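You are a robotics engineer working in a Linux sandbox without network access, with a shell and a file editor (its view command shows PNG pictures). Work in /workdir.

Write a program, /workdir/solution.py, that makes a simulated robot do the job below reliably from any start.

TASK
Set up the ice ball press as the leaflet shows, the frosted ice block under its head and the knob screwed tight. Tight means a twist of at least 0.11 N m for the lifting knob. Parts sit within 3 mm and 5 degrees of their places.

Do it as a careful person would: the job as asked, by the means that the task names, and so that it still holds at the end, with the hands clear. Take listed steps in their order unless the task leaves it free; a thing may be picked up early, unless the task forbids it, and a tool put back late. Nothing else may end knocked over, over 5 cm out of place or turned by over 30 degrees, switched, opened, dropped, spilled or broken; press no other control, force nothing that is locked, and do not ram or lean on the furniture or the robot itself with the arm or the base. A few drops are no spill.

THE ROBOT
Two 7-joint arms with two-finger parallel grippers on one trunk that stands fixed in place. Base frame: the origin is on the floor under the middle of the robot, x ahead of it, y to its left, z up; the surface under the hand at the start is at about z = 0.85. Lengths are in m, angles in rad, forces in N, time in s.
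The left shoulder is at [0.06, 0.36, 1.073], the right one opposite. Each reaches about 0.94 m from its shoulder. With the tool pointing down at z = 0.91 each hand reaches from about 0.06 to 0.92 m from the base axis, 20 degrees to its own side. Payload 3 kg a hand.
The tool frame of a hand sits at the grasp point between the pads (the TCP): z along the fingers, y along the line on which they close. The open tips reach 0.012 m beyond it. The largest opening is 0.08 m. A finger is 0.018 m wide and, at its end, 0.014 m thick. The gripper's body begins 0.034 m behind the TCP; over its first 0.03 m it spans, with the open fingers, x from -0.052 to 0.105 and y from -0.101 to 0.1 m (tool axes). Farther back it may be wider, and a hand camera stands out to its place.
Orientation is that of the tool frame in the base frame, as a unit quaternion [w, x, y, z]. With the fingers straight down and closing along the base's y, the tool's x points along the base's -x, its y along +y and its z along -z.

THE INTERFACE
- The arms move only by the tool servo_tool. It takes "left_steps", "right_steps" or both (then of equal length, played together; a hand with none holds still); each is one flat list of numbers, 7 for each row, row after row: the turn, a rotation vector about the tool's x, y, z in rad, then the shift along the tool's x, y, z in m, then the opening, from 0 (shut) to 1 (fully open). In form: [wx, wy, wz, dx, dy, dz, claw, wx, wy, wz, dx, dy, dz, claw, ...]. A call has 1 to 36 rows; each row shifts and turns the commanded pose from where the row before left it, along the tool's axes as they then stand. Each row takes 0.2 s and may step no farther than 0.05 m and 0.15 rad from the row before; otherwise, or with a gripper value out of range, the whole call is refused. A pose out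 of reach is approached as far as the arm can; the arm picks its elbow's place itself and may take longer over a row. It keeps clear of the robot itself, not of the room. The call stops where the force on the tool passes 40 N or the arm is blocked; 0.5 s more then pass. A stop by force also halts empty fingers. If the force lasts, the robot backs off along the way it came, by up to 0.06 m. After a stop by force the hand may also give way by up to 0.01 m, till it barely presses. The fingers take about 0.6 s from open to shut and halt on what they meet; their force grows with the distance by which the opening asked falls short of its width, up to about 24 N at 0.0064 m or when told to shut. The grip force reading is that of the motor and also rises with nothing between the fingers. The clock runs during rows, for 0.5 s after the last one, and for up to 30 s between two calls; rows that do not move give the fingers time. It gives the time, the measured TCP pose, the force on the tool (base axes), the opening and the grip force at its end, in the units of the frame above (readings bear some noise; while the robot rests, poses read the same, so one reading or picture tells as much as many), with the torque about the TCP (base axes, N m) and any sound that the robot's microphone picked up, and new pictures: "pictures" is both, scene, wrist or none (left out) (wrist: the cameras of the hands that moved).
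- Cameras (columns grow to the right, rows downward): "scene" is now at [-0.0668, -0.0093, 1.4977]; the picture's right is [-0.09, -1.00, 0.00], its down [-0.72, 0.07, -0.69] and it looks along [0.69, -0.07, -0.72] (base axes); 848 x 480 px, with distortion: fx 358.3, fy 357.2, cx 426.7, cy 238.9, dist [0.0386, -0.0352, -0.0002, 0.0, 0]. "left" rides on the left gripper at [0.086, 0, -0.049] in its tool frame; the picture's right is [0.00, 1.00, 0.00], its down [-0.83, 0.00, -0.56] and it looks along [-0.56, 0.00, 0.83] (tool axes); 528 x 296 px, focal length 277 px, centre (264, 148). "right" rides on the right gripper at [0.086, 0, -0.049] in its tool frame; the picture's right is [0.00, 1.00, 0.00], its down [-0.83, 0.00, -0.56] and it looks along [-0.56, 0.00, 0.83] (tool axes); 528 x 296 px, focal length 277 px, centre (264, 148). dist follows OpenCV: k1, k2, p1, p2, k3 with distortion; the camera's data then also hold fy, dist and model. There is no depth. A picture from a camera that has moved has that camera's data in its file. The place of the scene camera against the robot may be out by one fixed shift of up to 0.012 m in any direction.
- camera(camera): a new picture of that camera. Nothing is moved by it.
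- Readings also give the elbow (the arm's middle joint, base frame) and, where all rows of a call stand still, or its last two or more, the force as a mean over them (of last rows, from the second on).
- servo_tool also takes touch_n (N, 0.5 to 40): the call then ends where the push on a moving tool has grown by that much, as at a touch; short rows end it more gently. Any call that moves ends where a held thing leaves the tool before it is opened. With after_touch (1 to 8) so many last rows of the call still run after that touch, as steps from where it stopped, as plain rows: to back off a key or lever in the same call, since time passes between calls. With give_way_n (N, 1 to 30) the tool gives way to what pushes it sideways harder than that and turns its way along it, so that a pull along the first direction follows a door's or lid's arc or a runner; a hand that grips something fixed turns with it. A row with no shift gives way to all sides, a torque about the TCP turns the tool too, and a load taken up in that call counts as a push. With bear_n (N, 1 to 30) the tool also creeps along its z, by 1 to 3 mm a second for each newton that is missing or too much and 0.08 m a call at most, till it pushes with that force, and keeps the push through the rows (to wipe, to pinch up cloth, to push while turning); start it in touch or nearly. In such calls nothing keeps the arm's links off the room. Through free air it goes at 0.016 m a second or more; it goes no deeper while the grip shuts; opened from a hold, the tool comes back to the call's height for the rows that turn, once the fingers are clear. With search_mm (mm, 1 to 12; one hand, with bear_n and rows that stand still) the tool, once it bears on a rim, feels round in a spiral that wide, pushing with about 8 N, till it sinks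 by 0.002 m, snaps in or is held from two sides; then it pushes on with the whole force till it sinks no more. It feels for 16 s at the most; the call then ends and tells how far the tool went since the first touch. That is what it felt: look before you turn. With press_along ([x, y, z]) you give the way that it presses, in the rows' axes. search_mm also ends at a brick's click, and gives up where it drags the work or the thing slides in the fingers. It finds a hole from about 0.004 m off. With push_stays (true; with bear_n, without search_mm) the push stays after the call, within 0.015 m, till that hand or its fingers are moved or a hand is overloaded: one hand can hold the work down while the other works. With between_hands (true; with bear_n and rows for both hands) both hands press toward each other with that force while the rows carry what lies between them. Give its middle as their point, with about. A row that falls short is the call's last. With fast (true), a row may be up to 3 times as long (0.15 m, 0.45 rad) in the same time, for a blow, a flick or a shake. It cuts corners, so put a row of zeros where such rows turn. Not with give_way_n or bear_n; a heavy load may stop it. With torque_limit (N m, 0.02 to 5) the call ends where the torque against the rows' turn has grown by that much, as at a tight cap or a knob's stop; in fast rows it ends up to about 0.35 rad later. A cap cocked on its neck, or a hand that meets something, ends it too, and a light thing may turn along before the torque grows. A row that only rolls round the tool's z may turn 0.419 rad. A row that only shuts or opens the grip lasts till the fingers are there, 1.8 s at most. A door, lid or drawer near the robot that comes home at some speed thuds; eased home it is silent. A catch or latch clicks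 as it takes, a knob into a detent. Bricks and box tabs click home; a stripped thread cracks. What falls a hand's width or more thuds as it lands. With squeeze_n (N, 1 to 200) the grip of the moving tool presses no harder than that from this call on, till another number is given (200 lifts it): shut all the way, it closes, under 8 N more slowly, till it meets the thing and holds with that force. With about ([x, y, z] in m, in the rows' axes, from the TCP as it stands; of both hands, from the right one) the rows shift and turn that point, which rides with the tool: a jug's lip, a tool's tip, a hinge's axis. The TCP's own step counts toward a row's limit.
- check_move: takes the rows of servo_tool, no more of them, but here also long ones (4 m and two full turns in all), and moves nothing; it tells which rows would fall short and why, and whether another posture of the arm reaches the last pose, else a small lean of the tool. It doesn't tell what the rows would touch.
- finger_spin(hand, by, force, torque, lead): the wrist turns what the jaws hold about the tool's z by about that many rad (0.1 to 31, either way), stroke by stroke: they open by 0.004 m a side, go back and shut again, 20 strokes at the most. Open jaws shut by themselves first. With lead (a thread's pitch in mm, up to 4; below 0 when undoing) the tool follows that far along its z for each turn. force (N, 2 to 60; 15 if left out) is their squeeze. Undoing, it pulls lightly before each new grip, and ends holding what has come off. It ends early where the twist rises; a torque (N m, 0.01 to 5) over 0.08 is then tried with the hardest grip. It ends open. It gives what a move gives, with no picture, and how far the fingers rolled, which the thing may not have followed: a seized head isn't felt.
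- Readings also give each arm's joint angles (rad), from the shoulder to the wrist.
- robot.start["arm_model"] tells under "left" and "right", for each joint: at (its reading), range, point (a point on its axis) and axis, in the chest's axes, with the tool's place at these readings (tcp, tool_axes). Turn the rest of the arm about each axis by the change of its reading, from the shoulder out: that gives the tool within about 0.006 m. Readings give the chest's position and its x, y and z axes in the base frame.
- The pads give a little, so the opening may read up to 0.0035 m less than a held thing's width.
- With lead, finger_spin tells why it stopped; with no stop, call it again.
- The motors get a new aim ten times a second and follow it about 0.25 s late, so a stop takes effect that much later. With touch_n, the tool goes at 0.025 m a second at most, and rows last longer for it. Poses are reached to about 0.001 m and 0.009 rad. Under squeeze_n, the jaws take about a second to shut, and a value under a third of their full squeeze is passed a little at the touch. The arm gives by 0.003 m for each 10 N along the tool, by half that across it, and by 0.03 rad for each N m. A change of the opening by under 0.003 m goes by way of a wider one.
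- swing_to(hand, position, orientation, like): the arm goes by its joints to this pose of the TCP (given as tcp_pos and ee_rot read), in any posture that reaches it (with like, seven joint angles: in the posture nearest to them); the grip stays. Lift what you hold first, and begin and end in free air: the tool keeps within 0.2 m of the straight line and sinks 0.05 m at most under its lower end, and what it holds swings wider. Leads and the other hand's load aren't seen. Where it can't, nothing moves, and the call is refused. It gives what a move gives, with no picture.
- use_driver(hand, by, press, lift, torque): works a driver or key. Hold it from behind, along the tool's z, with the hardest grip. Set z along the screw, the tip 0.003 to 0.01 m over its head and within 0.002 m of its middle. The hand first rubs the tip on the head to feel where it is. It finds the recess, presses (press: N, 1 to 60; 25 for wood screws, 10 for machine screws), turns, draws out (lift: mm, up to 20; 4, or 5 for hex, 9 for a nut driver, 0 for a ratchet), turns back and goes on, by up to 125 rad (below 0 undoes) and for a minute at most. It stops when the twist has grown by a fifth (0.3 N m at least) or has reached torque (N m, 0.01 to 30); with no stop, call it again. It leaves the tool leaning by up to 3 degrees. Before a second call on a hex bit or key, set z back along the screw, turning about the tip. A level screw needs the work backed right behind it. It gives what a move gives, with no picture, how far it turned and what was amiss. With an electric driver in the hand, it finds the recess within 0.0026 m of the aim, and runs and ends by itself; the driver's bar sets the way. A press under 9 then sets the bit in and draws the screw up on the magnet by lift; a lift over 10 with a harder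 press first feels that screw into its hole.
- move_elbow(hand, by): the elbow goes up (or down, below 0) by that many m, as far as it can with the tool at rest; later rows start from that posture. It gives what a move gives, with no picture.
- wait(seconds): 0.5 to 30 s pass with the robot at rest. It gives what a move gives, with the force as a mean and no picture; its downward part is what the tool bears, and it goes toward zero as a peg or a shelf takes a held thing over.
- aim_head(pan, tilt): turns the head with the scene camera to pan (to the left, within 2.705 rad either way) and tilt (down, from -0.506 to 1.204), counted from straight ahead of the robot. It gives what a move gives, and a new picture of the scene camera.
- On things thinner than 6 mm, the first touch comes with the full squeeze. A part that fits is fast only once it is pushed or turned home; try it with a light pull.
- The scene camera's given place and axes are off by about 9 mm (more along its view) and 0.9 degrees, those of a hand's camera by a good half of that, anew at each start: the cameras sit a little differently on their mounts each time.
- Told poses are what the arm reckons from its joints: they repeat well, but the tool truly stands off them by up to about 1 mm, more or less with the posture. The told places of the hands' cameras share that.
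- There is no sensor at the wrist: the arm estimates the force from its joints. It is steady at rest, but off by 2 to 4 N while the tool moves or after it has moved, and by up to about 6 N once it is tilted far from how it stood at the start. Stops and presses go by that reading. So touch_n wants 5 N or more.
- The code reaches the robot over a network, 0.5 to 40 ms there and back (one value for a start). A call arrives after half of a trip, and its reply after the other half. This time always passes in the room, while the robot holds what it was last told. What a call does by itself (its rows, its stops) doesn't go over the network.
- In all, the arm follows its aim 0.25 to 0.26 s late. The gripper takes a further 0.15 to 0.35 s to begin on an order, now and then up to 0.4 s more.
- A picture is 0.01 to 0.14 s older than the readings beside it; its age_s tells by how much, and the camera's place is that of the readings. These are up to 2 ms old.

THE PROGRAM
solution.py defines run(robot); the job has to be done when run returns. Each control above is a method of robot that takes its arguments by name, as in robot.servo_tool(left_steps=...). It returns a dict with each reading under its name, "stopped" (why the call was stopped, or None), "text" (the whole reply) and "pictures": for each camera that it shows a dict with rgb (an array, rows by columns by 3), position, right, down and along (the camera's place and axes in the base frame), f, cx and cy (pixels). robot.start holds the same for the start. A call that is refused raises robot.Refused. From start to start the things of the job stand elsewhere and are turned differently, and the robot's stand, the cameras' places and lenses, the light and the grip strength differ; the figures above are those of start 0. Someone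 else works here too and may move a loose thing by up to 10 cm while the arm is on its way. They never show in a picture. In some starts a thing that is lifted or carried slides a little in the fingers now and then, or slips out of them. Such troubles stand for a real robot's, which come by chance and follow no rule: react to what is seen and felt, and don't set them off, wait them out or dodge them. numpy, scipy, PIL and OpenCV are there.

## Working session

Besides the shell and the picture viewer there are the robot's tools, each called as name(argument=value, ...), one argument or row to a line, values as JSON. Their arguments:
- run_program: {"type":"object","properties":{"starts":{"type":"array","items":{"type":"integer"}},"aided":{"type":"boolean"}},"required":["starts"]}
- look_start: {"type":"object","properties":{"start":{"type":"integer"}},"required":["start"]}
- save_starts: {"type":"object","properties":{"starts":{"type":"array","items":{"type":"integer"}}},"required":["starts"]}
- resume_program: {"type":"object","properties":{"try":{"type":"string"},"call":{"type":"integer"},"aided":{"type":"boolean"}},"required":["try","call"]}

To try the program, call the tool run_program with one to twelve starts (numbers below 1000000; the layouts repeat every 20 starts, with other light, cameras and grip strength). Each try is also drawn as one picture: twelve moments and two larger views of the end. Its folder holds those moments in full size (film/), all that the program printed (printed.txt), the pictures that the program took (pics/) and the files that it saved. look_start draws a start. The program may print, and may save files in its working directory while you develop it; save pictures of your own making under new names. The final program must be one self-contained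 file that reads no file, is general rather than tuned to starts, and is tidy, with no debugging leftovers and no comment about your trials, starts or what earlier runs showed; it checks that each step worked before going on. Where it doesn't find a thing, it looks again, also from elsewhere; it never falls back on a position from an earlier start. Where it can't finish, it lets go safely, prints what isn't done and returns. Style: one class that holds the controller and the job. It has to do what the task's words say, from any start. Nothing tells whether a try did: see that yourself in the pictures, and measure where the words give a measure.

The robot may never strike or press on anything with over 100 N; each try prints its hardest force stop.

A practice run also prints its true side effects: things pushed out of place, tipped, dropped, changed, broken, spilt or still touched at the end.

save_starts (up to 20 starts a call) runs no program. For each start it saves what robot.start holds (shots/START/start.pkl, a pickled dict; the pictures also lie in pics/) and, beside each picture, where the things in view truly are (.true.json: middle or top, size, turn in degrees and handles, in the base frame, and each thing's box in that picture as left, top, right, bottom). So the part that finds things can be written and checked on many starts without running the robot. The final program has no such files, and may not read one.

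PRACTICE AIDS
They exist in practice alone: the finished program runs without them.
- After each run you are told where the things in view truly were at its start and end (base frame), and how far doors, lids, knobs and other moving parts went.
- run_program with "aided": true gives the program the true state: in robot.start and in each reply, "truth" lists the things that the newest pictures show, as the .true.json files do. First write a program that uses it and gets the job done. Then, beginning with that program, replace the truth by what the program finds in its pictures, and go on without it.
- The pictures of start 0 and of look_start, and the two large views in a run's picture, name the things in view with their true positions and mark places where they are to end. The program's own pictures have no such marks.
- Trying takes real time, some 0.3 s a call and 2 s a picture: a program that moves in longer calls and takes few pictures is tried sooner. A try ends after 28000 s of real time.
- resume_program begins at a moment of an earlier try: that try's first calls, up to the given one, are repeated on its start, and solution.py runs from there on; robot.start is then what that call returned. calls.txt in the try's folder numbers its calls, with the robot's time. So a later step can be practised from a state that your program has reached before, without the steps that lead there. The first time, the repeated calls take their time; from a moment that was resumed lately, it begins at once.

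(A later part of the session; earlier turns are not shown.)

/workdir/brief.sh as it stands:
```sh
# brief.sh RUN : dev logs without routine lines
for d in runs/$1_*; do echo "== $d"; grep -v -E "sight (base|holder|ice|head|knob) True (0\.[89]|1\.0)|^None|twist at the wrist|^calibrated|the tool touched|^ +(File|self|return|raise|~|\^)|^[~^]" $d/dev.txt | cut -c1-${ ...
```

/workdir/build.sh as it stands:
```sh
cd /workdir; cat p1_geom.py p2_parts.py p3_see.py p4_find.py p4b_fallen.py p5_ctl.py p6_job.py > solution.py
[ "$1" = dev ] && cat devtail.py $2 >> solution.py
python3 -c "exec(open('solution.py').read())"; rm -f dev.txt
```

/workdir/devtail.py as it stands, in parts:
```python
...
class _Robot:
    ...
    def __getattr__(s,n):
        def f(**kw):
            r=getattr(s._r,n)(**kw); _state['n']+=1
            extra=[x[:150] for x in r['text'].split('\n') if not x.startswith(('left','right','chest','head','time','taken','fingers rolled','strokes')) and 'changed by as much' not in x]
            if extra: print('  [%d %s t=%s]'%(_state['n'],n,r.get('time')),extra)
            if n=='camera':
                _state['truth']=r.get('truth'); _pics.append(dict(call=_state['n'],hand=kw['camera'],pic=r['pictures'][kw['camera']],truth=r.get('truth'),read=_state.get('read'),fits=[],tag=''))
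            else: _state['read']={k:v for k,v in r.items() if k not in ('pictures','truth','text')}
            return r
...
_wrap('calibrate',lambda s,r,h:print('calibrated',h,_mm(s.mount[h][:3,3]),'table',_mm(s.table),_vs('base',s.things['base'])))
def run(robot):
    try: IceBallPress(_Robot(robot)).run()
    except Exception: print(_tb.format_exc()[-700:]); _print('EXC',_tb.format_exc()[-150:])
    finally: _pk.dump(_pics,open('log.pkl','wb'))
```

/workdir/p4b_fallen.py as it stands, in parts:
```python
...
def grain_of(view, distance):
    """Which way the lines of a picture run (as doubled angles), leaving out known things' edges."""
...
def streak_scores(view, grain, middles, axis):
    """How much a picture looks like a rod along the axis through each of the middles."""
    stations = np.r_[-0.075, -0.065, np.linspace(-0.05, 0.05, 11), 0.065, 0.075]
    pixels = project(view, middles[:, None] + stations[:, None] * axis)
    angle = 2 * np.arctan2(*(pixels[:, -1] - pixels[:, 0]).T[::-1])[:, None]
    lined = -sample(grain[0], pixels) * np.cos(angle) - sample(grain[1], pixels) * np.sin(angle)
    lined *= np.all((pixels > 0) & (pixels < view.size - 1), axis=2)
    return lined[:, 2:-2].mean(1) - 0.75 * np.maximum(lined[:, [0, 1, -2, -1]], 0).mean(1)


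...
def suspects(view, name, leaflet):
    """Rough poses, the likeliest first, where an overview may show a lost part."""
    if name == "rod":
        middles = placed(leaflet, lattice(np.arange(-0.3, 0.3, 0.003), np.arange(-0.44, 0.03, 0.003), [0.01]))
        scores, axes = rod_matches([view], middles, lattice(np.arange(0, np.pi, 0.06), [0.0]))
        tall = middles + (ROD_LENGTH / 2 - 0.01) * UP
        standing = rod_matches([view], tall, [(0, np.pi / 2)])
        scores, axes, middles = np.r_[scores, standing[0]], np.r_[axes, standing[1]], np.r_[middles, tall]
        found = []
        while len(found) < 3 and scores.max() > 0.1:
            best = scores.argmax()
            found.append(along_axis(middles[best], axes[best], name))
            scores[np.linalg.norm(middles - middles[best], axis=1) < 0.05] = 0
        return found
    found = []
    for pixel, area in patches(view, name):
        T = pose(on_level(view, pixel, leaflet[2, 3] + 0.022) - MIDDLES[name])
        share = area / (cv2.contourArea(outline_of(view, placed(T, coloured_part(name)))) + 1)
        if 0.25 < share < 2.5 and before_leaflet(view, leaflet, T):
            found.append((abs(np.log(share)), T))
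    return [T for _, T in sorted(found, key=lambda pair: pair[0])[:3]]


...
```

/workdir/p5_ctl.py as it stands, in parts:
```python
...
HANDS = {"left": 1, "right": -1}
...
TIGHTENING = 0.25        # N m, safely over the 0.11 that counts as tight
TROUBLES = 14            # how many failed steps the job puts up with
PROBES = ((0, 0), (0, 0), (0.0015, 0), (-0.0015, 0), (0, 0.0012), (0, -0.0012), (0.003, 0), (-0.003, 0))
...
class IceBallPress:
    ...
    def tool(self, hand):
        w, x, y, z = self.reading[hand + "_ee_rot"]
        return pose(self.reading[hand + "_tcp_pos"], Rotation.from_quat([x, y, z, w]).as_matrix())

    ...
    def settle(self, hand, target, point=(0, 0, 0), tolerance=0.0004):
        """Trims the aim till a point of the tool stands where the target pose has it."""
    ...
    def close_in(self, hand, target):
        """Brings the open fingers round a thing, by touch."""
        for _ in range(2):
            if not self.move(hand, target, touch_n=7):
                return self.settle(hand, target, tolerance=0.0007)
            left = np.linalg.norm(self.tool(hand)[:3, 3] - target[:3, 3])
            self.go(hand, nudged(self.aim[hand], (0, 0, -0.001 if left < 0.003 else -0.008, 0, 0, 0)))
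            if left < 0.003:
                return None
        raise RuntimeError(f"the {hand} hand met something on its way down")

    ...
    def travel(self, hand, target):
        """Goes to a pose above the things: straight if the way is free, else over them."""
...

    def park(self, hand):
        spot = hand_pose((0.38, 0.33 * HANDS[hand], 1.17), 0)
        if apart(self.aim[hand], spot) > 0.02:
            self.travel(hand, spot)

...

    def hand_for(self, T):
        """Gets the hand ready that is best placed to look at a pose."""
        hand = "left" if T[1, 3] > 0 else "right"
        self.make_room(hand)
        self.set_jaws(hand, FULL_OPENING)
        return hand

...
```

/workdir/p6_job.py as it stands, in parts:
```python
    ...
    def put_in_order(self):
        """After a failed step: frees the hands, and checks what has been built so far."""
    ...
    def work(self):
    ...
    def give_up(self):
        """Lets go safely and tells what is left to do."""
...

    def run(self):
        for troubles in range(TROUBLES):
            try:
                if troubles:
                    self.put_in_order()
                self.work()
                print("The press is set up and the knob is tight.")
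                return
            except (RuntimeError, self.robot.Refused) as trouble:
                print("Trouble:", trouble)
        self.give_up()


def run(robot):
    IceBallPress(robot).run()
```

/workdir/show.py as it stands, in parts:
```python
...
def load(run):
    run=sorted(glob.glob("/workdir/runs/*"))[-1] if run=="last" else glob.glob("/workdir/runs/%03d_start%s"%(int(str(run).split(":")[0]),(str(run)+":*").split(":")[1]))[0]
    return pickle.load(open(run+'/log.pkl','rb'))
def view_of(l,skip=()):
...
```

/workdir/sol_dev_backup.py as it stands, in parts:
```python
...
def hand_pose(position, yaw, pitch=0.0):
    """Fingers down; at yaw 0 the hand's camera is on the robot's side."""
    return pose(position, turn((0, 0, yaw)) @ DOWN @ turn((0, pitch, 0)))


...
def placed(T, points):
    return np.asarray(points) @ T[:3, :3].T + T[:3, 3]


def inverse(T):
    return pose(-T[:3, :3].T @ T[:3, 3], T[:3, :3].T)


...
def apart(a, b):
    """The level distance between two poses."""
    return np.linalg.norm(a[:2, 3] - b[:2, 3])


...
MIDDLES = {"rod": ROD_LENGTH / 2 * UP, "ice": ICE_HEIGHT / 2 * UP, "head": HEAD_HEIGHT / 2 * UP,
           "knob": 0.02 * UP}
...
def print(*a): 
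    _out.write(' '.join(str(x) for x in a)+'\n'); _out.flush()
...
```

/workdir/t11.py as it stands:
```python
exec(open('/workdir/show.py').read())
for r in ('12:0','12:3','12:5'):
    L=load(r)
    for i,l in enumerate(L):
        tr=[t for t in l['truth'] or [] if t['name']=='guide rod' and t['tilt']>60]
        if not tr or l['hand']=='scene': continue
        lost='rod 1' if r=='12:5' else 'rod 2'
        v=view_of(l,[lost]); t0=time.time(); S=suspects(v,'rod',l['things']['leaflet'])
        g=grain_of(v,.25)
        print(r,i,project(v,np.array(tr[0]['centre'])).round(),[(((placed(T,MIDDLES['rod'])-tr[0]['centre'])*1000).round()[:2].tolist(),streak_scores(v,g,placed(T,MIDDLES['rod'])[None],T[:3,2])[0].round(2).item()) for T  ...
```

```bash
cd /workdir && python3 - <<'E'
s=open('p4b_fallen.py').read()
s=s.replace("    return lined[:, 2:-2].mean(1) - 0.75 * np.maximum(lined[:, [0, 1, -2, -1]], 0).mean(1)",
"    beyond = np.maximum(lined[:, :2].mean(1), lined[:, -2:].mean(1))\n    return lined[:, 2:-2].mean(1) - np.maximum(beyond, 0)")
open('p4b_fallen.py','w').write(s)
E
python3 t11.py; cat > t14.py <<'E'
exec(open('/workdir/show.py').read())
L=load('16:7')
for i in (20,27,34,41,48):
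    l=L[i]; v=view_of(l); S=suspects(v,'rod',l['things']['leaflet']); g=grain_of(v,.3)
    print(i,[(placed(inverse(l['things']['leaflet'])@T,MIDDLES['rod']).round(3).tolist(),streak_scores(v,g,placed(T,MIDDLES['rod'])[None],T[:3,2])[0].round(2).item()) for T in S])
E
python3 t14.py; python3 show.py 16:7 "[20,27,34,41,48]" 1
```

```text
12:0 26 [130.  74.] [([5.0, 4.0], 0.49), ([104.0, 8.0], 0.2), ([-32.0, 45.0], 0.14)] 2.4
12:0 30 [103.  96.] [([8.0, 1.0], 0.46), ([-35.0, 36.0], 0.13), ([43.0, -45.0], 0.15)] 2.2
12:0 33 [131.  75.] [([5.0, 4.0], 0.51), ([-32.0, 45.0], 0.16), ([40.0, -36.0], 0.13)] 2.3
12:0 35 [106.  99.] [([8.0, 1.0], 0.48), ([-32.0, 33.0], 0.12), ([43.0, -45.0], 0.16)] 2.2
12:0 38 [128.  74.] [([5.0, 4.0], 0.51), ([-29.0, 48.0], 0.15), ([40.0, -36.0], 0.13)] 2.3
12:0 40 [104.  98.] [([8.0, 1.0], 0.47), ([-32.0, 33.0], 0.12), ([104.0, 17.0], 0.14)] 2.3
12:3 26 [268. 172.] [([7.0, -2.0], 0.3), ([43.0, 46.0], 0.18), ([-29.0, 8.0], 0.21)] 2.4
12:3 28 [268. 207.] [([7.0, 46.0], 0.23), ([29.0, -3.0], 0.23), ([-8.0, 3.0], 0.17)] 2.5
12:3 31 [268. 172.] [([4.0, -2.0], 0.29), ([-29.0, 8.0], 0.21), ([43.0, 46.0], 0.16)] 2.4
12:3 33 [269. 205.] [([4.0, 46.0], 0.23), ([29.0, -3.0], 0.21), ([-44.0, -125.0], 0.14)] 2.4
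12:3 36 [268. 170.] [([16.0, -1.0], 0.27), ([34.0, 48.0], 0.17), ([-29.0, 5.0], 0.2)] 2.4
12:3 38 [269. 207.] [([34.0, 45.0], 0.21), ([-1.0, -2.0], 0.21), ([-44.0, -125.0], 0.13)] 2.5
12:5 22 [219. 156.] [([-4.0, 8.0], 0.49), ([-49.0, 105.0], 0.2), ([-112.0, -78.0], 0.18)] 2.4
12:5 24 [211. 186.] [([-7.0, 8.0], 0.55), ([-52.0, 105.0], 0.2), ([55.0, 21.0], 0.2)] 2.4
12:5 27 [219. 155.] [([-4.0, 8.0], 0.52), ([-112.0, -78.0], 0.19), ([-55.0, 105.0], 0.18)] 2.3
12:5 29 [211. 185.] [([-7.0, 8.0], 0.55), ([-121.0, 24.0], 0.21), ([-49.0, 105.0], 0.2)] 2.4
12:5 32 [219. 155.] [([-4.0, 8.0], 0.53), ([-46.0, 106.0], 0.19), ([-112.0, -75.0], 0.17)] 2.4
12:5 36 [213. 184.] [([-7.0, 8.0], 0.56), ([-49.0, 105.0], 0.21), ([-120.0, 21.0], 0.21)] 2.5
20 [([-0.042, -0.293, 0.01], 0.18), ([-0.129, -0.293, 0.01], 0.17), ([0.018, -0.293, 0.01], 0.23)]
27 [([0.036, -0.299, 0.01], 0.21), ([0.231, -0.218, 0.01], 0.19), ([0.231, -0.032, 0.01], 0.17)]
34 [([0.069, -0.293, 0.01], 0.22), ([0.195, -0.293, 0.01], 0.19), ([0.126, -0.293, 0.01], 0.18)]
41 [([0.021, -0.305, 0.01], 0.32), ([-0.114, -0.29, 0.01], 0.35), ([-0.033, -0.287, 0.01], 0.28)]
48 [([-0.24, -0.236, 0.01], 0.25), ([-0.183, -0.311, 0.01], 0.23), ([-0.045, -0.293, 0.01], 0.22)]
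```

View /workdir/v/a.png

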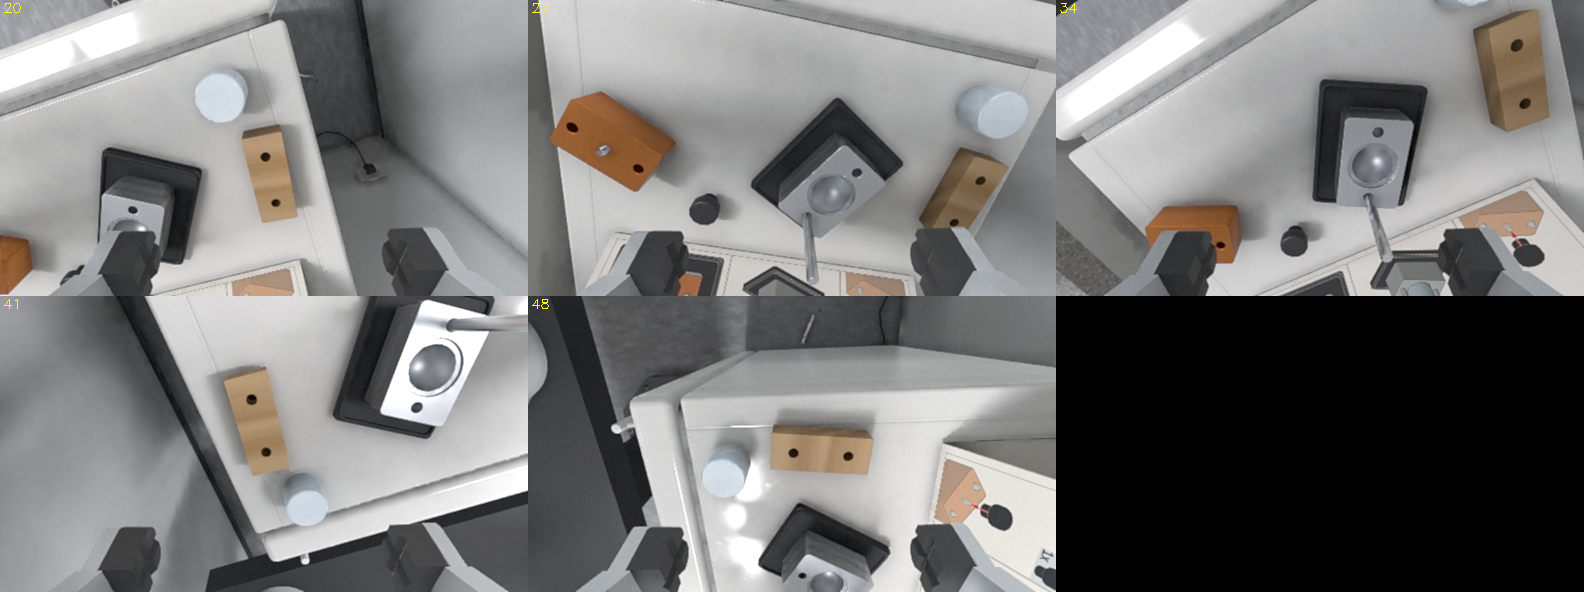

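```bash
cd /workdir && python3 - <<'E'
s=open('p4b_fallen.py').read()
s=s.replace("while len(found) < 3 and scores.max() > 0.1:","while len(found) < 2 and scores.max() > 0.17:")
open('p4b_fallen.py','w').write(s)
s=open('p5_ctl.py').read()
old=s[s.index("    def park(self, hand):"):s.index("    def hand_for(self, T):")]
new='''    def twist(self, hand):
        """How far the upper arm has rolled; left to grow, that swings the elbow out."""
        return abs(self.reading[hand + "_joint angles"][2])

    def park(self, hand):
        """Takes a hand up and aside, and its arm back to a plain posture."""
        spot = hand_pose((0.38, 0.33 * HANDS[hand], 1.17), 0)
        if apart(self.aim[hand], spot) > 0.02:
            self.travel(hand, spot)
        if self.twist(hand) > 0.45:
            self.reading = self.robot.swing_to(hand=hand, position=spot[:3, 3].tolist(), orientation=[0, 0, 1, 0],
                                               like=self.robot.start[hand + "_joint angles"])
            self.aim[hand] = self.tool(hand)

    def make_room(self, hand):
        for other in HANDS:
            if other != hand or self.twist(hand) > 0.85:
                self.park(other)

'''
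s=s.replace(old,new)
s=s.replace("return self.settle(hand, target, tolerance=0.0007)","return self.settle(hand, target)")
s=s.replace('TROUBLES = 14            # how many failed steps the job puts up with','TROUBLES, REPEATS = 16, 4     # how many failed steps the job puts up with: in all, and alike')
open('p5_ctl.py','w').write(s)
s=open('p6_job.py').read()
old=s[s.index("    def run(self):"):s.index("def run(robot):")]
new='''    def run(self):
        troubles = []
        while len(troubles) < TROUBLES and all(troubles.count(text) < REPEATS for text in troubles):
            try:
                if troubles:
                    self.put_in_order()
                self.work()
                print("The press is set up and the knob is tight.")
                return
            except (RuntimeError, self.robot.Refused) as trouble:
                print("Trouble:", trouble)
                troubles.append(str(trouble).split(" (")[0])
        self.give_up()


'''
s=s.replace(old,new)
open('p6_job.py','w').write(s)
s=open('devtail.py').read()
s=s.replace("            if extra: print(","            extra=[x for x in extra if x!='every row is in reach' and not x.startswith(('hardest press','stops so far'))]\n            if n=='swing_to': extra.append(str(np.round(_state['read'][kw['hand']+'_joint angles'],1))+'->'+str(np.round(r[kw['hand']+'_joint angles'],1)))\n            if extra: print(")
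s=s.replace("            else: _state['read']=","            elif n!='check_move': _state['read']=")
open('devtail.py','w').write(s)
E
sed -i 's/|^calibrated|/|^calibrated|^#[0-9] . sight|in_place .* True/; s/True the tool/True|the tool/' brief.sh; cat brief.sh; sh build.sh dev
```

```text
# brief.sh RUN : dev logs without routine lines
for d in runs/$1_*; do echo "== $d"; grep -v -E "sight (base|holder|ice|head|knob) True (0\.[89]|1\.0)|^None|twist at the wrist|^calibrated|^#[0-9] . sight|in_place .* Truethe tool touched|^ +(File|self|return|raise|~|\^)|^[~^]" $d/dev.txt | cut -c1-${2:-170}; done
```

run_program(
  starts=[8,13,18],
  aided=true,
)

```text
start 8: the program ran to its end; ended at 871 s after 592 calls; force stops 0; side effects: kettle base was pushed out of place; picture: runs/019_start8/film.png
truly, at the start (base frame, m): ice press base middle [0.567, 0.003, 0.878], turned -177.0 degrees; guide rod middle [0.466, 0.221, 0.913], turned -92.0 degrees; guide rod middle [0.526, 0.219, 0.913], turned -92.0 degrees; frosted ice block middle [0.494, 0.143, 0.872], turned -50.0 degrees; press head middle [0.409, 0.007, 0.876], turned 127.0 degrees; lifting knob middle [0.511, -0.109, 0.865], turned 26.0 degrees; kettle lid middle [0.709, -0.415, 1.125], turned to -0.0 degrees (shut 0.0, open 82.0); rod holder middle [0.496, 0.22, 0.865], turned -92.0 degrees; leaflet middle [0.796, 0.061, 0.983], turned -90.0 degrees; kettle middle [0.708, -0.443, 1.024], turned -90.0 degrees; mug middle [0.448, -0.35, 0.957], turned -120.0 degrees; kettle base middle [0.708, -0.412, 0.921], turned -90.0 degrees; kettle switch middle [0.612, -0.467, 0.948], turned to 0.0 degrees (shut 0.0, open 14.0)
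truly, at the end (base frame, m): ice press base middle [0.567, 0.003, 0.878], turned -177.0 degrees; guide rod middle [0.531, 0.001, 0.937], turned -163.0 degrees; guide rod middle [0.603, 0.005, 0.937], turned -163.0 degrees; frosted ice block middle [0.567, 0.003, 0.925], turned 12.0 degrees; press head middle [0.567, 0.002, 0.97], turned -178.0 degrees; mug middle [0.469, -0.367, 0.957], turned -148.0 degrees; rod holder middle [0.496, 0.22, 0.865], turned -92.0 degrees; kettle switch middle [0.666, -0.437, 0.948], turned to 0.0 degrees (shut 0.0, open 14.0); mug middle [0.488, -0.65, 0.957], turned -70.0 degrees; kettle lid middle [0.775, -0.447, 1.125], turned to -0.0 degrees (shut 0.0, open 82.0); kettle middle [0.759, -0.47, 1.024], turned -124.0 degrees
truly, parts that move: kettle lid turns from 0 (shut) to 82 (open) degrees: -0 at the start, -0 to -0 on the way, -0 at the end; kettle switch turns from 0 (shut) to 14 (open) degrees: 0 at the start, 0 to 0 on the way, 0 at the end; under counter fridge door turns from 0 (shut) to 112 (open) degrees: 0 at the start, 0 to 0 on the way, 0 at the end

start 13: the program ran to its end; ended at 107 s after 77 calls; force stops 0; side effects: none; picture: runs/019_start13/film.png
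truly, at the start (base frame, m): ice press base middle [0.46, 0.016, 0.878], turned 177.0 degrees; guide rod middle [0.482, 0.142, 0.913], turned -74.0 degrees; guide rod middle [0.54, 0.158, 0.913], turned -74.0 degrees; frosted ice block middle [0.423, 0.238, 0.872], turned 57.0 degrees; press head middle [0.56, -0.123, 0.876], turned -96.0 degrees; lifting knob middle [0.451, -0.115, 0.865], turned 93.0 degrees; kettle lid middle [0.659, -0.465, 1.125], turned to -0.0 degrees (shut 0.0, open 82.0); kettle middle [0.658, -0.493, 1.024], turned -90.0 degrees; leaflet middle [0.723, 0.076, 0.983], turned -88.0 degrees; rod holder middle [0.511, 0.15, 0.865], turned -74.0 degrees; kettle base middle [0.658, -0.462, 0.921], turned -90.0 degrees; mug middle [0.398, -0.4, 0.957], turned -120.0 degrees; kettle switch middle [0.562, -0.517, 0.948], turned to 0.0 degrees (shut 0.0, open 14.0)
truly, at the end (base frame, m): ice press base middle [0.46, 0.016, 0.878], turned 177.0 degrees; guide rod middle [0.482, 0.142, 0.913], turned -74.0 degrees; guide rod middle [0.54, 0.158, 0.913], turned -74.0 degrees; frosted ice block middle [0.423, 0.238, 0.872], turned 57.0 degrees; press head middle [0.56, -0.123, 0.876], turned -96.0 degrees; lifting knob middle [0.451, -0.115, 0.865], turned 93.0 degrees; mug middle [0.398, -0.4, 0.957], turned -120.0 degrees; kettle switch middle [0.562, -0.517, 0.948], turned to 0.0 degrees (shut 0.0, open 14.0); kettle middle [0.658, -0.493, 1.024], turned -90.0 degrees; rod holder middle [0.511, 0.15, 0.865], turned -74.0 degrees; kettle base middle [0.658, -0.462, 0.921], turned -90.0 degrees; mug middle [0.438, -0.7, 0.957], turned -70.0 degrees
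truly, parts that move: kettle lid turns from 0 (shut) to 82 (open) degrees: -0 at the start, -0 to -0 on the way, -0 at the end; kettle switch turns from 0 (shut) to 14 (open) degrees: 0 at the start, 0 to 0 on the way, 0 at the end

start 18: the program ran to its end; ended at 416 s after 189 calls; force stops 0; side effects: none; picture: runs/019_start18/film.png
truly, at the start (base frame, m): ice press base middle [0.467, -0.072, 0.878], turned -170.0 degrees; guide rod middle [0.582, 0.103, 0.913], turned -97.0 degrees; guide rod middle [0.642, 0.096, 0.913], turned -97.0 degrees; frosted ice block middle [0.479, 0.05, 0.872], turned -153.0 degrees; press head middle [0.515, -0.23, 0.876], turned 117.0 degrees; lifting knob middle [0.609, -0.073, 0.865], turned -88.0 degrees; kettle lid middle [0.709, -0.565, 1.125], turned to -0.0 degrees (shut 0.0, open 82.0); mug middle [0.448, -0.5, 0.957], turned -120.0 degrees; rod holder middle [0.612, 0.1, 0.865], turned -97.0 degrees; kettle middle [0.708, -0.593, 1.024], turned -90.0 degrees; kettle switch middle [0.611, -0.617, 0.948], turned to 0.0 degrees (shut 0.0, open 14.0); kettle base middle [0.708, -0.562, 0.921], turned -90.0 degrees; leaflet middle [0.801, -0.06, 0.983], turned -90.0 degrees
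truly, at the end (base frame, m): ice press base middle [0.467, -0.072, 0.878], turned -170.0 degrees; guide rod middle [0.503, -0.066, 0.937], turned -159.0 degrees; guide rod middle [0.432, -0.078, 0.937], turned -159.0 degrees; frosted ice block middle [0.468, -0.072, 0.925], turned -113.0 degrees; press head middle [0.467, -0.072, 0.97], turned -172.0 degrees; lifting knob middle [0.467, -0.072, 1.001], turned -154.0 degrees; mug middle [0.448, -0.5, 0.957], turned -120.0 degrees; kettle switch middle [0.611, -0.617, 0.948], turned to 0.0 degrees (shut 0.0, open 14.0); rod holder middle [0.612, 0.1, 0.865], turned -97.0 degrees
truly, parts that move: kettle lid turns from 0 (shut) to 82 (open) degrees: -0 at the start, -0 to -0 on the way, -0 at the end; kettle switch turns from 0 (shut) to 14 (open) degrees: 0 at the start, 0 to 0 on the way, 0 at the end
```

```bash
cd /workdir && cat > brief.sh <<'E'
# brief.sh RUN [width] [start]: dev logs without routine lines
for d in runs/$1_start${3:-*}; do echo "== $d"; grep -v -E "sight (base|holder|ice|head|knob) True (0\.[89]|1\.0)|^None|twist at the wrist|^calibrated|in_place .* True (0\.[89]|1\.0)|the tool touched|^ +(File|self|return|raise|~|\^)|^[~^]" $d/dev.txt | cut -c1-${2:-170} | head -${4:-45}; done
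E
sh brief.sh 019 200
```

```text
== runs/019_start13
#4 l sight base False 0.35 err [-2.9, -0.6, 0.0] -0.4 tilt 0.0/0
Trouble: cannot make out the base from near by
#9 l sight base False 0.32 err [-2.9, -0.4, 0.0] -0.4 tilt 0.0/0
Trouble: cannot make out the base from near by
#14 l sight base True 0.63 err [-31.6, 3.9, 11.9] -0.5 tilt 0.2/0
#15 l sight base False 0.22 err [-31.5, 3.8, 0.0] -0.5 tilt 0.0/0
Trouble: cannot make out the base from near by
#20 l sight base False 0.33 err [-2.7, -0.6, 0.0] -0.4 tilt 0.0/0
Trouble: cannot make out the base from near by
Not done: the rod 1 is not in place; the rod 2 is not in place; the ice is not in place; the head is not in place; the knob is not in place; the knob is not tight
== runs/019_start18
#13 l gauge rod 1 1.00 [2.0, 2.0] err [0.4, -1.2, 0.8] 0.0 tilt 0.2/0 true in tool [1.4, -0.2, 40.4] tilt 0
rod 1 height -0.3
#17 l gauge rod 2 0.97 [1.97, 1.98] err [0.3, -0.9, 0.0] 0.0 tilt 0.2/0 true in tool [0.9, -0.0, 39.1] tilt 0
rod 2 height -0.2
#21 l gauge ice 0.95 [1.95, 1.96] err [0.5, -0.2, 0.1] 0.0 tilt 0.4/0 true in tool [0.7, 0.3, 23.9] tilt 0
ice height -0.1
#25 r gauge head 0.84 [1.84, 1.99] err [1.5, 0.0, 0.0] 0.5 tilt 0.4/0 true in tool [1.4, 0.1, 7.2] tilt 0
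head height -0.1
#30 r gauge knob 0.94 [1.94, 1.98] err [1.1, 0.1, -0.2] 11.9 tilt 0.3/0 true in tool [-0.4, 0.8, 10.2] tilt 0
knob height 7.5
The press is set up and the knob is tight.
== runs/019_start8
#13 l gauge rod 1 0.97 [1.97, 1.97] err [-0.6, -0.0, -0.2] 0.0 tilt 0.0/0 true in tool [0.0, 0.5, 38.6] tilt 0
rod 1 height 0.0
#17 l gauge rod 2 0.99 [1.99, 1.99] err [-0.4, -0.5, -0.1] 0.0 tilt 0.2/0 true in tool [0.7, 0.5, 39.3] tilt 0
rod 2 height -0.3
#21 l gauge ice 0.98 [1.98, 1.99] err [0.7, -0.1, -0.8] 0.0 tilt 0.2/0 true in tool [0.3, 0.2, 22.3] tilt 0
ice height -0.2
#25 l gauge head 0.83 [1.83, 1.84] err [-0.0, 0.0, -0.1] 0.3 tilt 0.1/0 true in tool [0.2, 0.2, 6.6] tilt 0
head height 0.0
  [155 servo_tool t=202.8] ['heard: thud', 'stopped in row 7 (right hand): the held thing left the tool; the commanded pose is now the measured one']
Trouble: the knob slipped out of the fingers
#29 in_place knob False 0.00 [-2.5, -1.1, 1.1] 0.0
#33 examine knob guess [716.6, -183.5, 871.6] -> False truth [([0.183, 0.002, 0.061], 0)]
#36 examine knob guess [491.8, -183.7, 871.6] -> False truth [([0.183, 0.002, 0.061], 0)]
#38 examine knob guess [397.6, -162.9, 871.6] -> False truth [([0.183, 0.002, 0.061], 0)]
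  [216 swing_to t=297.9] ['[-0.6 -0.9  0.5  2.5  0.4  1.5 -0.3]->[ 0.1 -0.8 -0.   2.5 -0.   1.4  0.1]']
#42 examine knob guess [677.0, -267.5, 871.6] -> False truth [([0.183, 0.002, 0.061], 0)]
#44 examine knob guess [625.7, -261.3, 871.6] -> False truth [([0.183, 0.002, 0.061], 0)]
#46 examine knob guess [710.7, -262.9, 871.6] -> False truth [([0.183, 0.002, 0.061], 0)]
Trouble: cannot find the knob
#47 in_place knob False 0.00 [-2.4, 1.1, 1.1] 5.6
#50 examine knob guess [416.9, -259.0, 871.6] -> False truth [([0.183, 0.002, 0.061], 0)]
#53 examine knob guess [738.2, -182.4, 871.6] -> False truth [([0.183, 0.002, 0.061], 0)]
#56 examine knob guess [491.0, -182.6, 871.6] -> False truth [([0.183, 0.002, 0.061], 0)]
#60 examine knob guess [677.2, -267.2, 871.6] -> False truth [([0.183, 0.002, 0.061], 0)]
#62 examine knob guess [710.9, -263.1, 871.6] -> False truth [([0.183, 0.002, 0.061], 0)]
#64 examine knob guess [620.1, -261.5, 871.6] -> False truth [([0.183, 0.002, 0.061], 0)]
Trouble: cannot find the knob
#65 in_place knob False 0.00 [-1.8, -2.0, 1.6] 0.3
#68 examine knob guess [415.5, -258.9, 871.6] -> False truth [([0.183, 0.002, 0.061], 0)]
#70 examine knob guess [555.7, -260.4, 871.6] -> False truth [([0.183, 0.002, 0.061], 0)]
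#72 examine knob guess [516.7, -258.2, 871.6] -> False truth [([0.183, 0.002, 0.061], 0)]
#75 examine knob guess [738.7, -182.0, 871.6] -> False truth [([0.183, 0.002, 0.061], 0)]
  [414 swing_to t=602.1] ['[-0.8 -1.   0.6  2.5  0.5  1.6 -0.4]->[ 0.1 -0.8 -0.   2.5 -0.   1.4  0.1]']
#77 examine knob guess [485.9, -185.3, 871.6] -> False truth [([0.183, 0.002, 0.061], 0)]
#80 examine knob guess [484.1, -182.0, 871.6] -> False truth [([0.183, 0.002, 0.061], 0)]
#82 examine knob guess [403.0, -164.7, 871.6] -> False truth [([0.183, 0.002, 0.061], 0)]
#86 examine knob guess [710.8, -262.9, 871.6] -> False truth [([0.183, 0.002, 0.061], 0)]
#88 examine knob guess [625.1, -260.8, 871.6] -> False truth [([0.183, 0.002, 0.061], 0)]
#90 examine knob guess [673.6, -268.4, 871.6] -> False truth [([0.183, 0.002, 0.061], 0)]
Trouble: cannot find the knob
#91 in_place knob False 0.00 [-0.5, -1.9, 3.5] 5.8
#95 examine knob guess [750.3, -182.7, 871.6] -> False truth [([0.183, 0.002, 0.061], 0)]
#97 examine knob guess [484.3, -188.1, 871.6] -> False truth [([0.183, 0.002, 0.061], 0)]
#100 examine knob guess [459.1, -177.3, 871.6] -> False truth [([0.183, 0.002, 0.061], 0)]
#104 examine knob guess [711.3, -263.2, 871.6] -> False truth [([0.183, 0.002, 0.061], 0)]
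```

View /workdir/runs/019_start8/film.png

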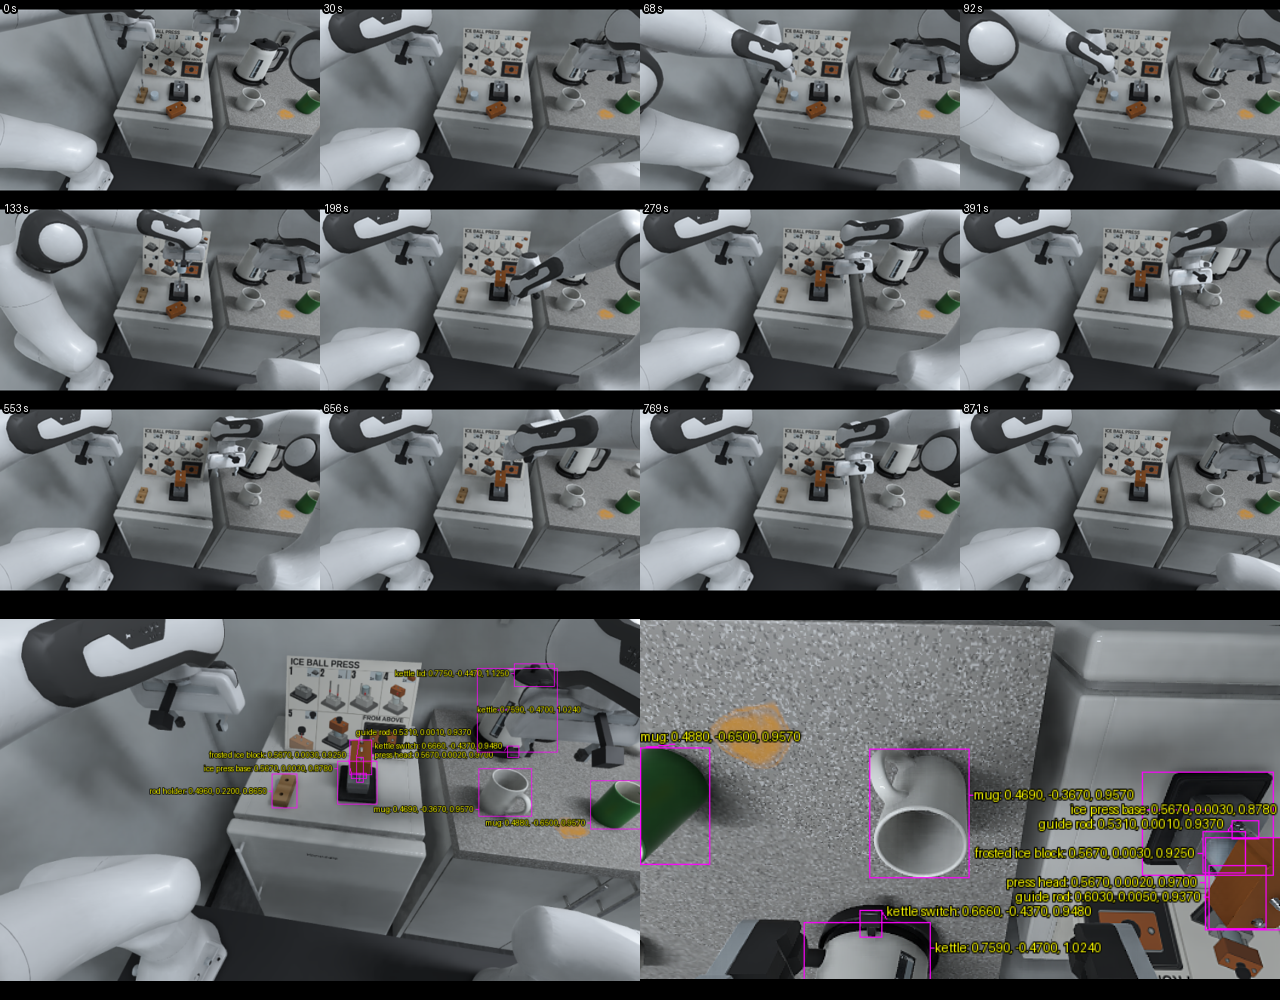

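```bash
cd /workdir; sed -n 150,157p runs/019_start8/calls.txt; cat > solution.py <<'E'
import numpy as np
def run(robot):
    def rep(r):
        t=[(x['centre'],x['tilt']) for x in r.get('truth') or [] if x['name']=='lifting knob']
        print(r.get('time'),r.get('right_tcp_pos'),r.get('right_grip_width'),r.get('stopped'),t,[l for l in r['text'].split('\n') if 'heard' in l])
    rep(robot.start)
    for k in range(3):
        rep(robot.camera(camera='scene'))
    for k in range(3):
        rep(robot.servo_tool(right_steps=[0,0,0,0,0,0,0],pictures='scene'))
E
python3 show.py 19:13 "[1,2,3,4,14,15]" 1
```

```text
150 196.7 s servo_tool
151 197.7 s wait
152 197.7 s camera
153 199.2 s servo_tool
154 200.2 s servo_tool
155 202.8 s servo_tool
156 203.7 s servo_tool
157 205.0 s servo_tool
```

resume_program(
  try="019_start8",
  call=155,
  aided=true,
)

```text
start 8: the program ran to its end; ended at 205 s after 6 calls; force stops 0; side effects: none; picture: runs/020_start8/film.png
truly, at the start (base frame, m): ice press base middle [0.567, 0.003, 0.878], turned -177.0 degrees; guide rod middle [0.466, 0.221, 0.913], turned -92.0 degrees; guide rod middle [0.526, 0.219, 0.913], turned -92.0 degrees; frosted ice block middle [0.494, 0.143, 0.872], turned -50.0 degrees; press head middle [0.409, 0.007, 0.876], turned 127.0 degrees; lifting knob middle [0.511, -0.109, 0.865], turned 26.0 degrees; kettle lid middle [0.709, -0.415, 1.125], turned to -0.0 degrees (shut 0.0, open 82.0); rod holder middle [0.496, 0.22, 0.865], turned -92.0 degrees; leaflet middle [0.796, 0.061, 0.983], turned -90.0 degrees; kettle middle [0.708, -0.443, 1.024], turned -90.0 degrees; mug middle [0.448, -0.35, 0.957], turned -120.0 degrees; kettle base middle [0.708, -0.412,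 0.921], turned -90.0 degrees; kettle switch middle [0.612, -0.467, 0.948], turned to 0.0 degrees (shut 0.0, open 14.0)
truly, at the end (base frame, m): ice press base middle [0.567, 0.003, 0.878], turned -177.0 degrees; guide rod middle [0.531, 0.001, 0.937], turned -163.0 degrees; guide rod middle [0.603, 0.005, 0.937], turned -163.0 degrees; frosted ice block middle [0.567, 0.003, 0.925], turned 12.0 degrees; press head middle [0.567, 0.002, 0.97], turned -178.0 degrees; lifting knob middle [0.183, 0.002, 0.061], turned 110.0 degrees; mug middle [0.448, -0.35, 0.957], turned -120.0 degrees; leaflet middle [0.796, 0.061, 0.983], turned -90.0 degrees; rod holder middle [0.496, 0.22, 0.865], turned -92.0 degrees; kettle base middle [0.708, -0.412, 0.921], turned -90.0 degrees; kettle switch middle [0.612, -0.467, 0.948], turned to 0.0 degrees (shut 0.0, open 14.0); kettle middle [0.708, -0.443, 1.024], turned -90.0 degrees
truly, parts that move: kettle lid turns from 0 (shut) to 82 (open) degrees: -0 at the start, -0 to -0 on the way, -0 at the end; kettle switch turns from 0 (shut) to 14 (open) degrees: 0 at the start, 0 to 0 on the way, 0 at the end; under counter fridge door turns from 0 (shut) to 112 (open) degrees: 0 at the start, 0 to 0 on the way, 0 at the end
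202.8 [0.5112, -0.1104, 1.0217] 0.0 stopped in row 7 (right hand): the held thing left the tool; the commanded pose is now the measured one [([0.183, 0.002, 0.061], 0)] ['heard: thud']
None None None None [([0.183, 0.002, 0.061], 0)] []
None None None None [([0.183, 0.002, 0.061], 0)] []
None None None None [([0.183, 0.002, 0.061], 0)] []
203.6 [0.5111, -0.1105, 1.0217] 0.0 None [([0.183, 0.002, 0.061], 0)] []
204.3 [0.5111, -0.1105, 1.0217] 0.0 None [([0.183, 0.002, 0.061], 0)] []
205.1 [0.5111, -0.1104, 1.0217] 0.0 None [([0.183, 0.002, 0.061], 0)] []
```

View /workdir/v/a.png

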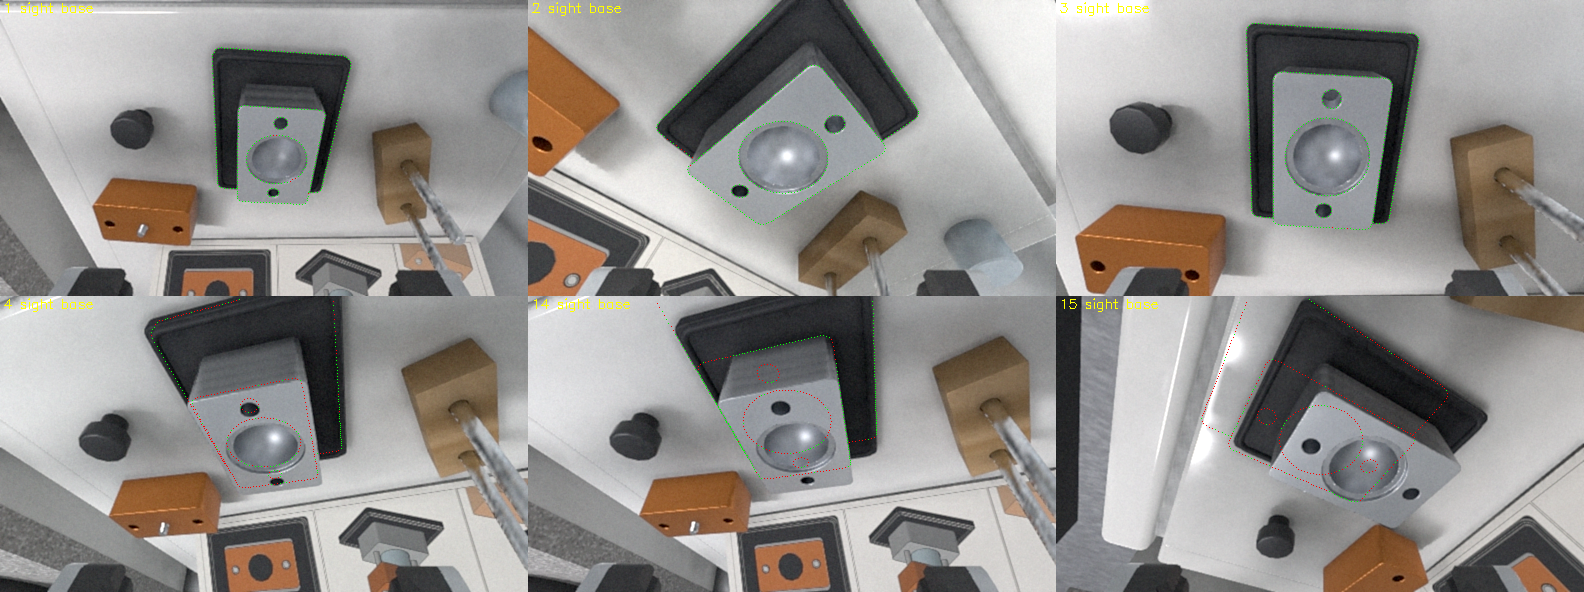

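```bash
cd /workdir && cat > solution.py <<'E'
import numpy as np
def run(robot):
    hand='right' if robot.start['right_grip_width']<0.07 and robot.start['right_tcp_pos'][2]<1.0 else 'left'
    name='lifting knob' if hand=='right' else 'guide rod'
    def rep(r):
        t=[(x['centre'],x['tilt']) for x in r.get('truth') or [] if x['name']==name]
        print(r.get('time'),r.get(hand+'_tcp_pos'),r.get(hand+'_grip_width'),r.get(hand+'_finger_force'),(r.get('stopped') or '')[:60],t,[l for l in r['text'].split('\n') if 'heard' in l])
    def up(h,**k):
        n=int(h/.02)+1; s=np.arange(n+1)/n; s=np.diff(s*s*(3-2*s))*h
        return robot.servo_tool(**{hand+'_steps':[float(v) for d in s for v in (0,0,0,0,0,-d,0)]},pictures='scene',**k)
    rep(robot.servo_tool(**{hand+'_steps':[0]*7},squeeze_n=6))
    rep(up(.02 if hand=='right' else .04))
    rep(up(.155 if hand=='right' else .036))
    rep(robot.servo_tool(**{hand+'_steps':[0]*7},pictures='scene'))
E
```

```text
(no output)
```

resume_program(
  try="019_start8",
  call=152,
  aided=true,
)

```text
start 8: the program ran to its end; ended at 204 s after 4 calls; force stops 0; side effects: none; picture: runs/021_start8/film.png
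truly, at the start (base frame, m): ice press base middle [0.567, 0.003, 0.878], turned -177.0 degrees; guide rod middle [0.466, 0.221, 0.913], turned -92.0 degrees; guide rod middle [0.526, 0.219, 0.913], turned -92.0 degrees; frosted ice block middle [0.494, 0.143, 0.872], turned -50.0 degrees; press head middle [0.409, 0.007, 0.876], turned 127.0 degrees; lifting knob middle [0.511, -0.109, 0.865], turned 26.0 degrees; kettle lid middle [0.709, -0.415, 1.125], turned to -0.0 degrees (shut 0.0, open 82.0); rod holder middle [0.496, 0.22, 0.865], turned -92.0 degrees; leaflet middle [0.796, 0.061, 0.983], turned -90.0 degrees; kettle middle [0.708, -0.443, 1.024], turned -90.0 degrees; mug middle [0.448, -0.35, 0.957], turned -120.0 degrees; kettle base middle [0.708, -0.412, 0.921], turned -90.0 degrees; kettle switch middle [0.612, -0.467, 0.948], turned to 0.0 degrees (shut 0.0, open 14.0)
truly, at the end (base frame, m): ice press base middle [0.567, 0.003, 0.878], turned -177.0 degrees; guide rod middle [0.531, 0.001, 0.937], turned -163.0 degrees; guide rod middle [0.603, 0.005, 0.937], turned -163.0 degrees; frosted ice block middle [0.567, 0.003, 0.925], turned 12.0 degrees; press head middle [0.567, 0.002, 0.97], turned -178.0 degrees; lifting knob middle [0.511, -0.11, 0.865], turned 25.0 degrees; mug middle [0.448, -0.35, 0.957], turned -120.0 degrees; rod holder middle [0.496, 0.22, 0.865], turned -92.0 degrees; leaflet middle [0.796, 0.061, 0.983], turned -90.0 degrees; kettle base middle [0.708, -0.412, 0.921], turned -90.0 degrees; kettle switch middle [0.612, -0.467, 0.948], turned to 0.0 degrees (shut 0.0, open 14.0); kettle middle [0.708, -0.443, 1.024], turned -90.0 degrees
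truly, parts that move: kettle lid turns from 0 (shut) to 82 (open) degrees: -0 at the start, -0 to -0 on the way, -0 at the end; kettle switch turns from 0 (shut) to 14 (open) degrees: 0 at the start, 0 to 0 on the way, 0 at the end; under counter fridge door turns from 0 (shut) to 112 (open) degrees: 0 at the start, 0 to 0 on the way, 0 at the end
200.4 [0.5112, -0.1097, 0.8751] 0.0351 4.7  [([0.511, -0.109, 0.865], 0)] []
201.3 [0.5111, -0.1099, 0.8951] 0.0351 3.7  [([0.511, -0.109, 0.885], 0)] []
203.6 [0.5106, -0.1107, 1.0458] 0.021 0.0 stopped in row 8 (right hand): the held thing left the tool; [([0.511, -0.11, 0.865], 0)] []
204.3 [0.5107, -0.1107, 1.046] 0.012 0.0  [([0.511, -0.11, 0.865], 0)] []
```

resume_program(
  try="016_start7",
  call=84,
  aided=true,
)

```text
start 7: the program ran to its end; ended at 117 s after 4 calls; force stops 0; side effects: none; picture: runs/022_start7/film.png
truly, at the start (base frame, m): ice press base middle [0.514, 0.076, 0.878], turned 148.0 degrees; guide rod middle [0.478, 0.245, 0.913], turned -96.0 degrees; guide rod middle [0.538, 0.239, 0.913], turned -96.0 degrees; frosted ice block middle [0.402, 0.224, 0.872], turned 168.0 degrees; press head middle [0.511, -0.16, 0.876], turned -118.0 degrees; lifting knob middle [0.582, -0.06, 0.865], turned 142.0 degrees; rod holder middle [0.508, 0.242, 0.865], turned -96.0 degrees; leaflet middle [0.749, 0.03, 0.983], turned -90.0 degrees; mug middle [0.398, -0.4, 0.957], turned -120.0 degrees; kettle lid middle [0.659, -0.465, 1.125], turned to -0.0 degrees (shut 0.0, open 82.0); kettle middle [0.658, -0.493, 1.024], turned -90.0 degrees; kettle base middle [0.658, -0.462, 0.921], turned -90.0 degrees
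truly, at the end (base frame, m): ice press base middle [0.514, 0.076, 0.878], turned 148.0 degrees; guide rod middle [0.478, 0.2, 0.88], turned 132.0 degrees; guide rod middle [0.544, 0.056, 0.937], turned 163.0 degrees; frosted ice block middle [0.402, 0.224, 0.872], turned 168.0 degrees; press head middle [0.511, -0.16, 0.876], turned -118.0 degrees; lifting knob middle [0.582, -0.06, 0.865], turned 142.0 degrees; rod holder middle [0.508, 0.243, 0.865], turned -96.0 degrees; mug middle [0.398, -0.4, 0.957], turned -120.0 degrees; kettle switch middle [0.561, -0.517, 0.948], turned to 0.0 degrees (shut 0.0, open 14.0); leaflet middle [0.749, 0.03, 0.983], turned -90.0 degrees; kettle middle [0.658, -0.493, 1.024], turned -90.0 degrees; kettle base middle [0.658, -0.462, 0.921], turned -90.0 degrees; mug middle [0.438, -0.7, 0.957], turned -70.0 degrees
truly, parts that move: kettle lid turns from 0 (shut) to 82 (open) degrees: -0 at the start, -0 to -0 on the way, -0 at the end; kettle switch turns from 0 (shut) to 14 (open) degrees: 0 at the start, 0 to 0 on the way, 0 at the end
113.2 [0.478, 0.2458, 0.9514] 0.0097 12.7  [([0.478, 0.246, 0.913], 0), ([0.544, 0.056, 0.937], 0)] []
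114.3 [0.4778, 0.2461, 0.9918] 0.0097 12.3  [([0.478, 0.246, 0.953], 0), ([0.544, 0.056, 0.937], 0)] []
116.3 [0.4776, 0.2462, 1.0279] 0.0 6.6 stopped in row 2 (left hand): the held thing left the tool;  [([0.478, 0.2, 0.88], 102), ([0.544, 0.056, 0.937], 0)] []
117.1 [0.4776, 0.2462, 1.0279] 0.0 7.1  [([0.478, 0.2, 0.88], 102), ([0.544, 0.056, 0.937], 0)] []
```

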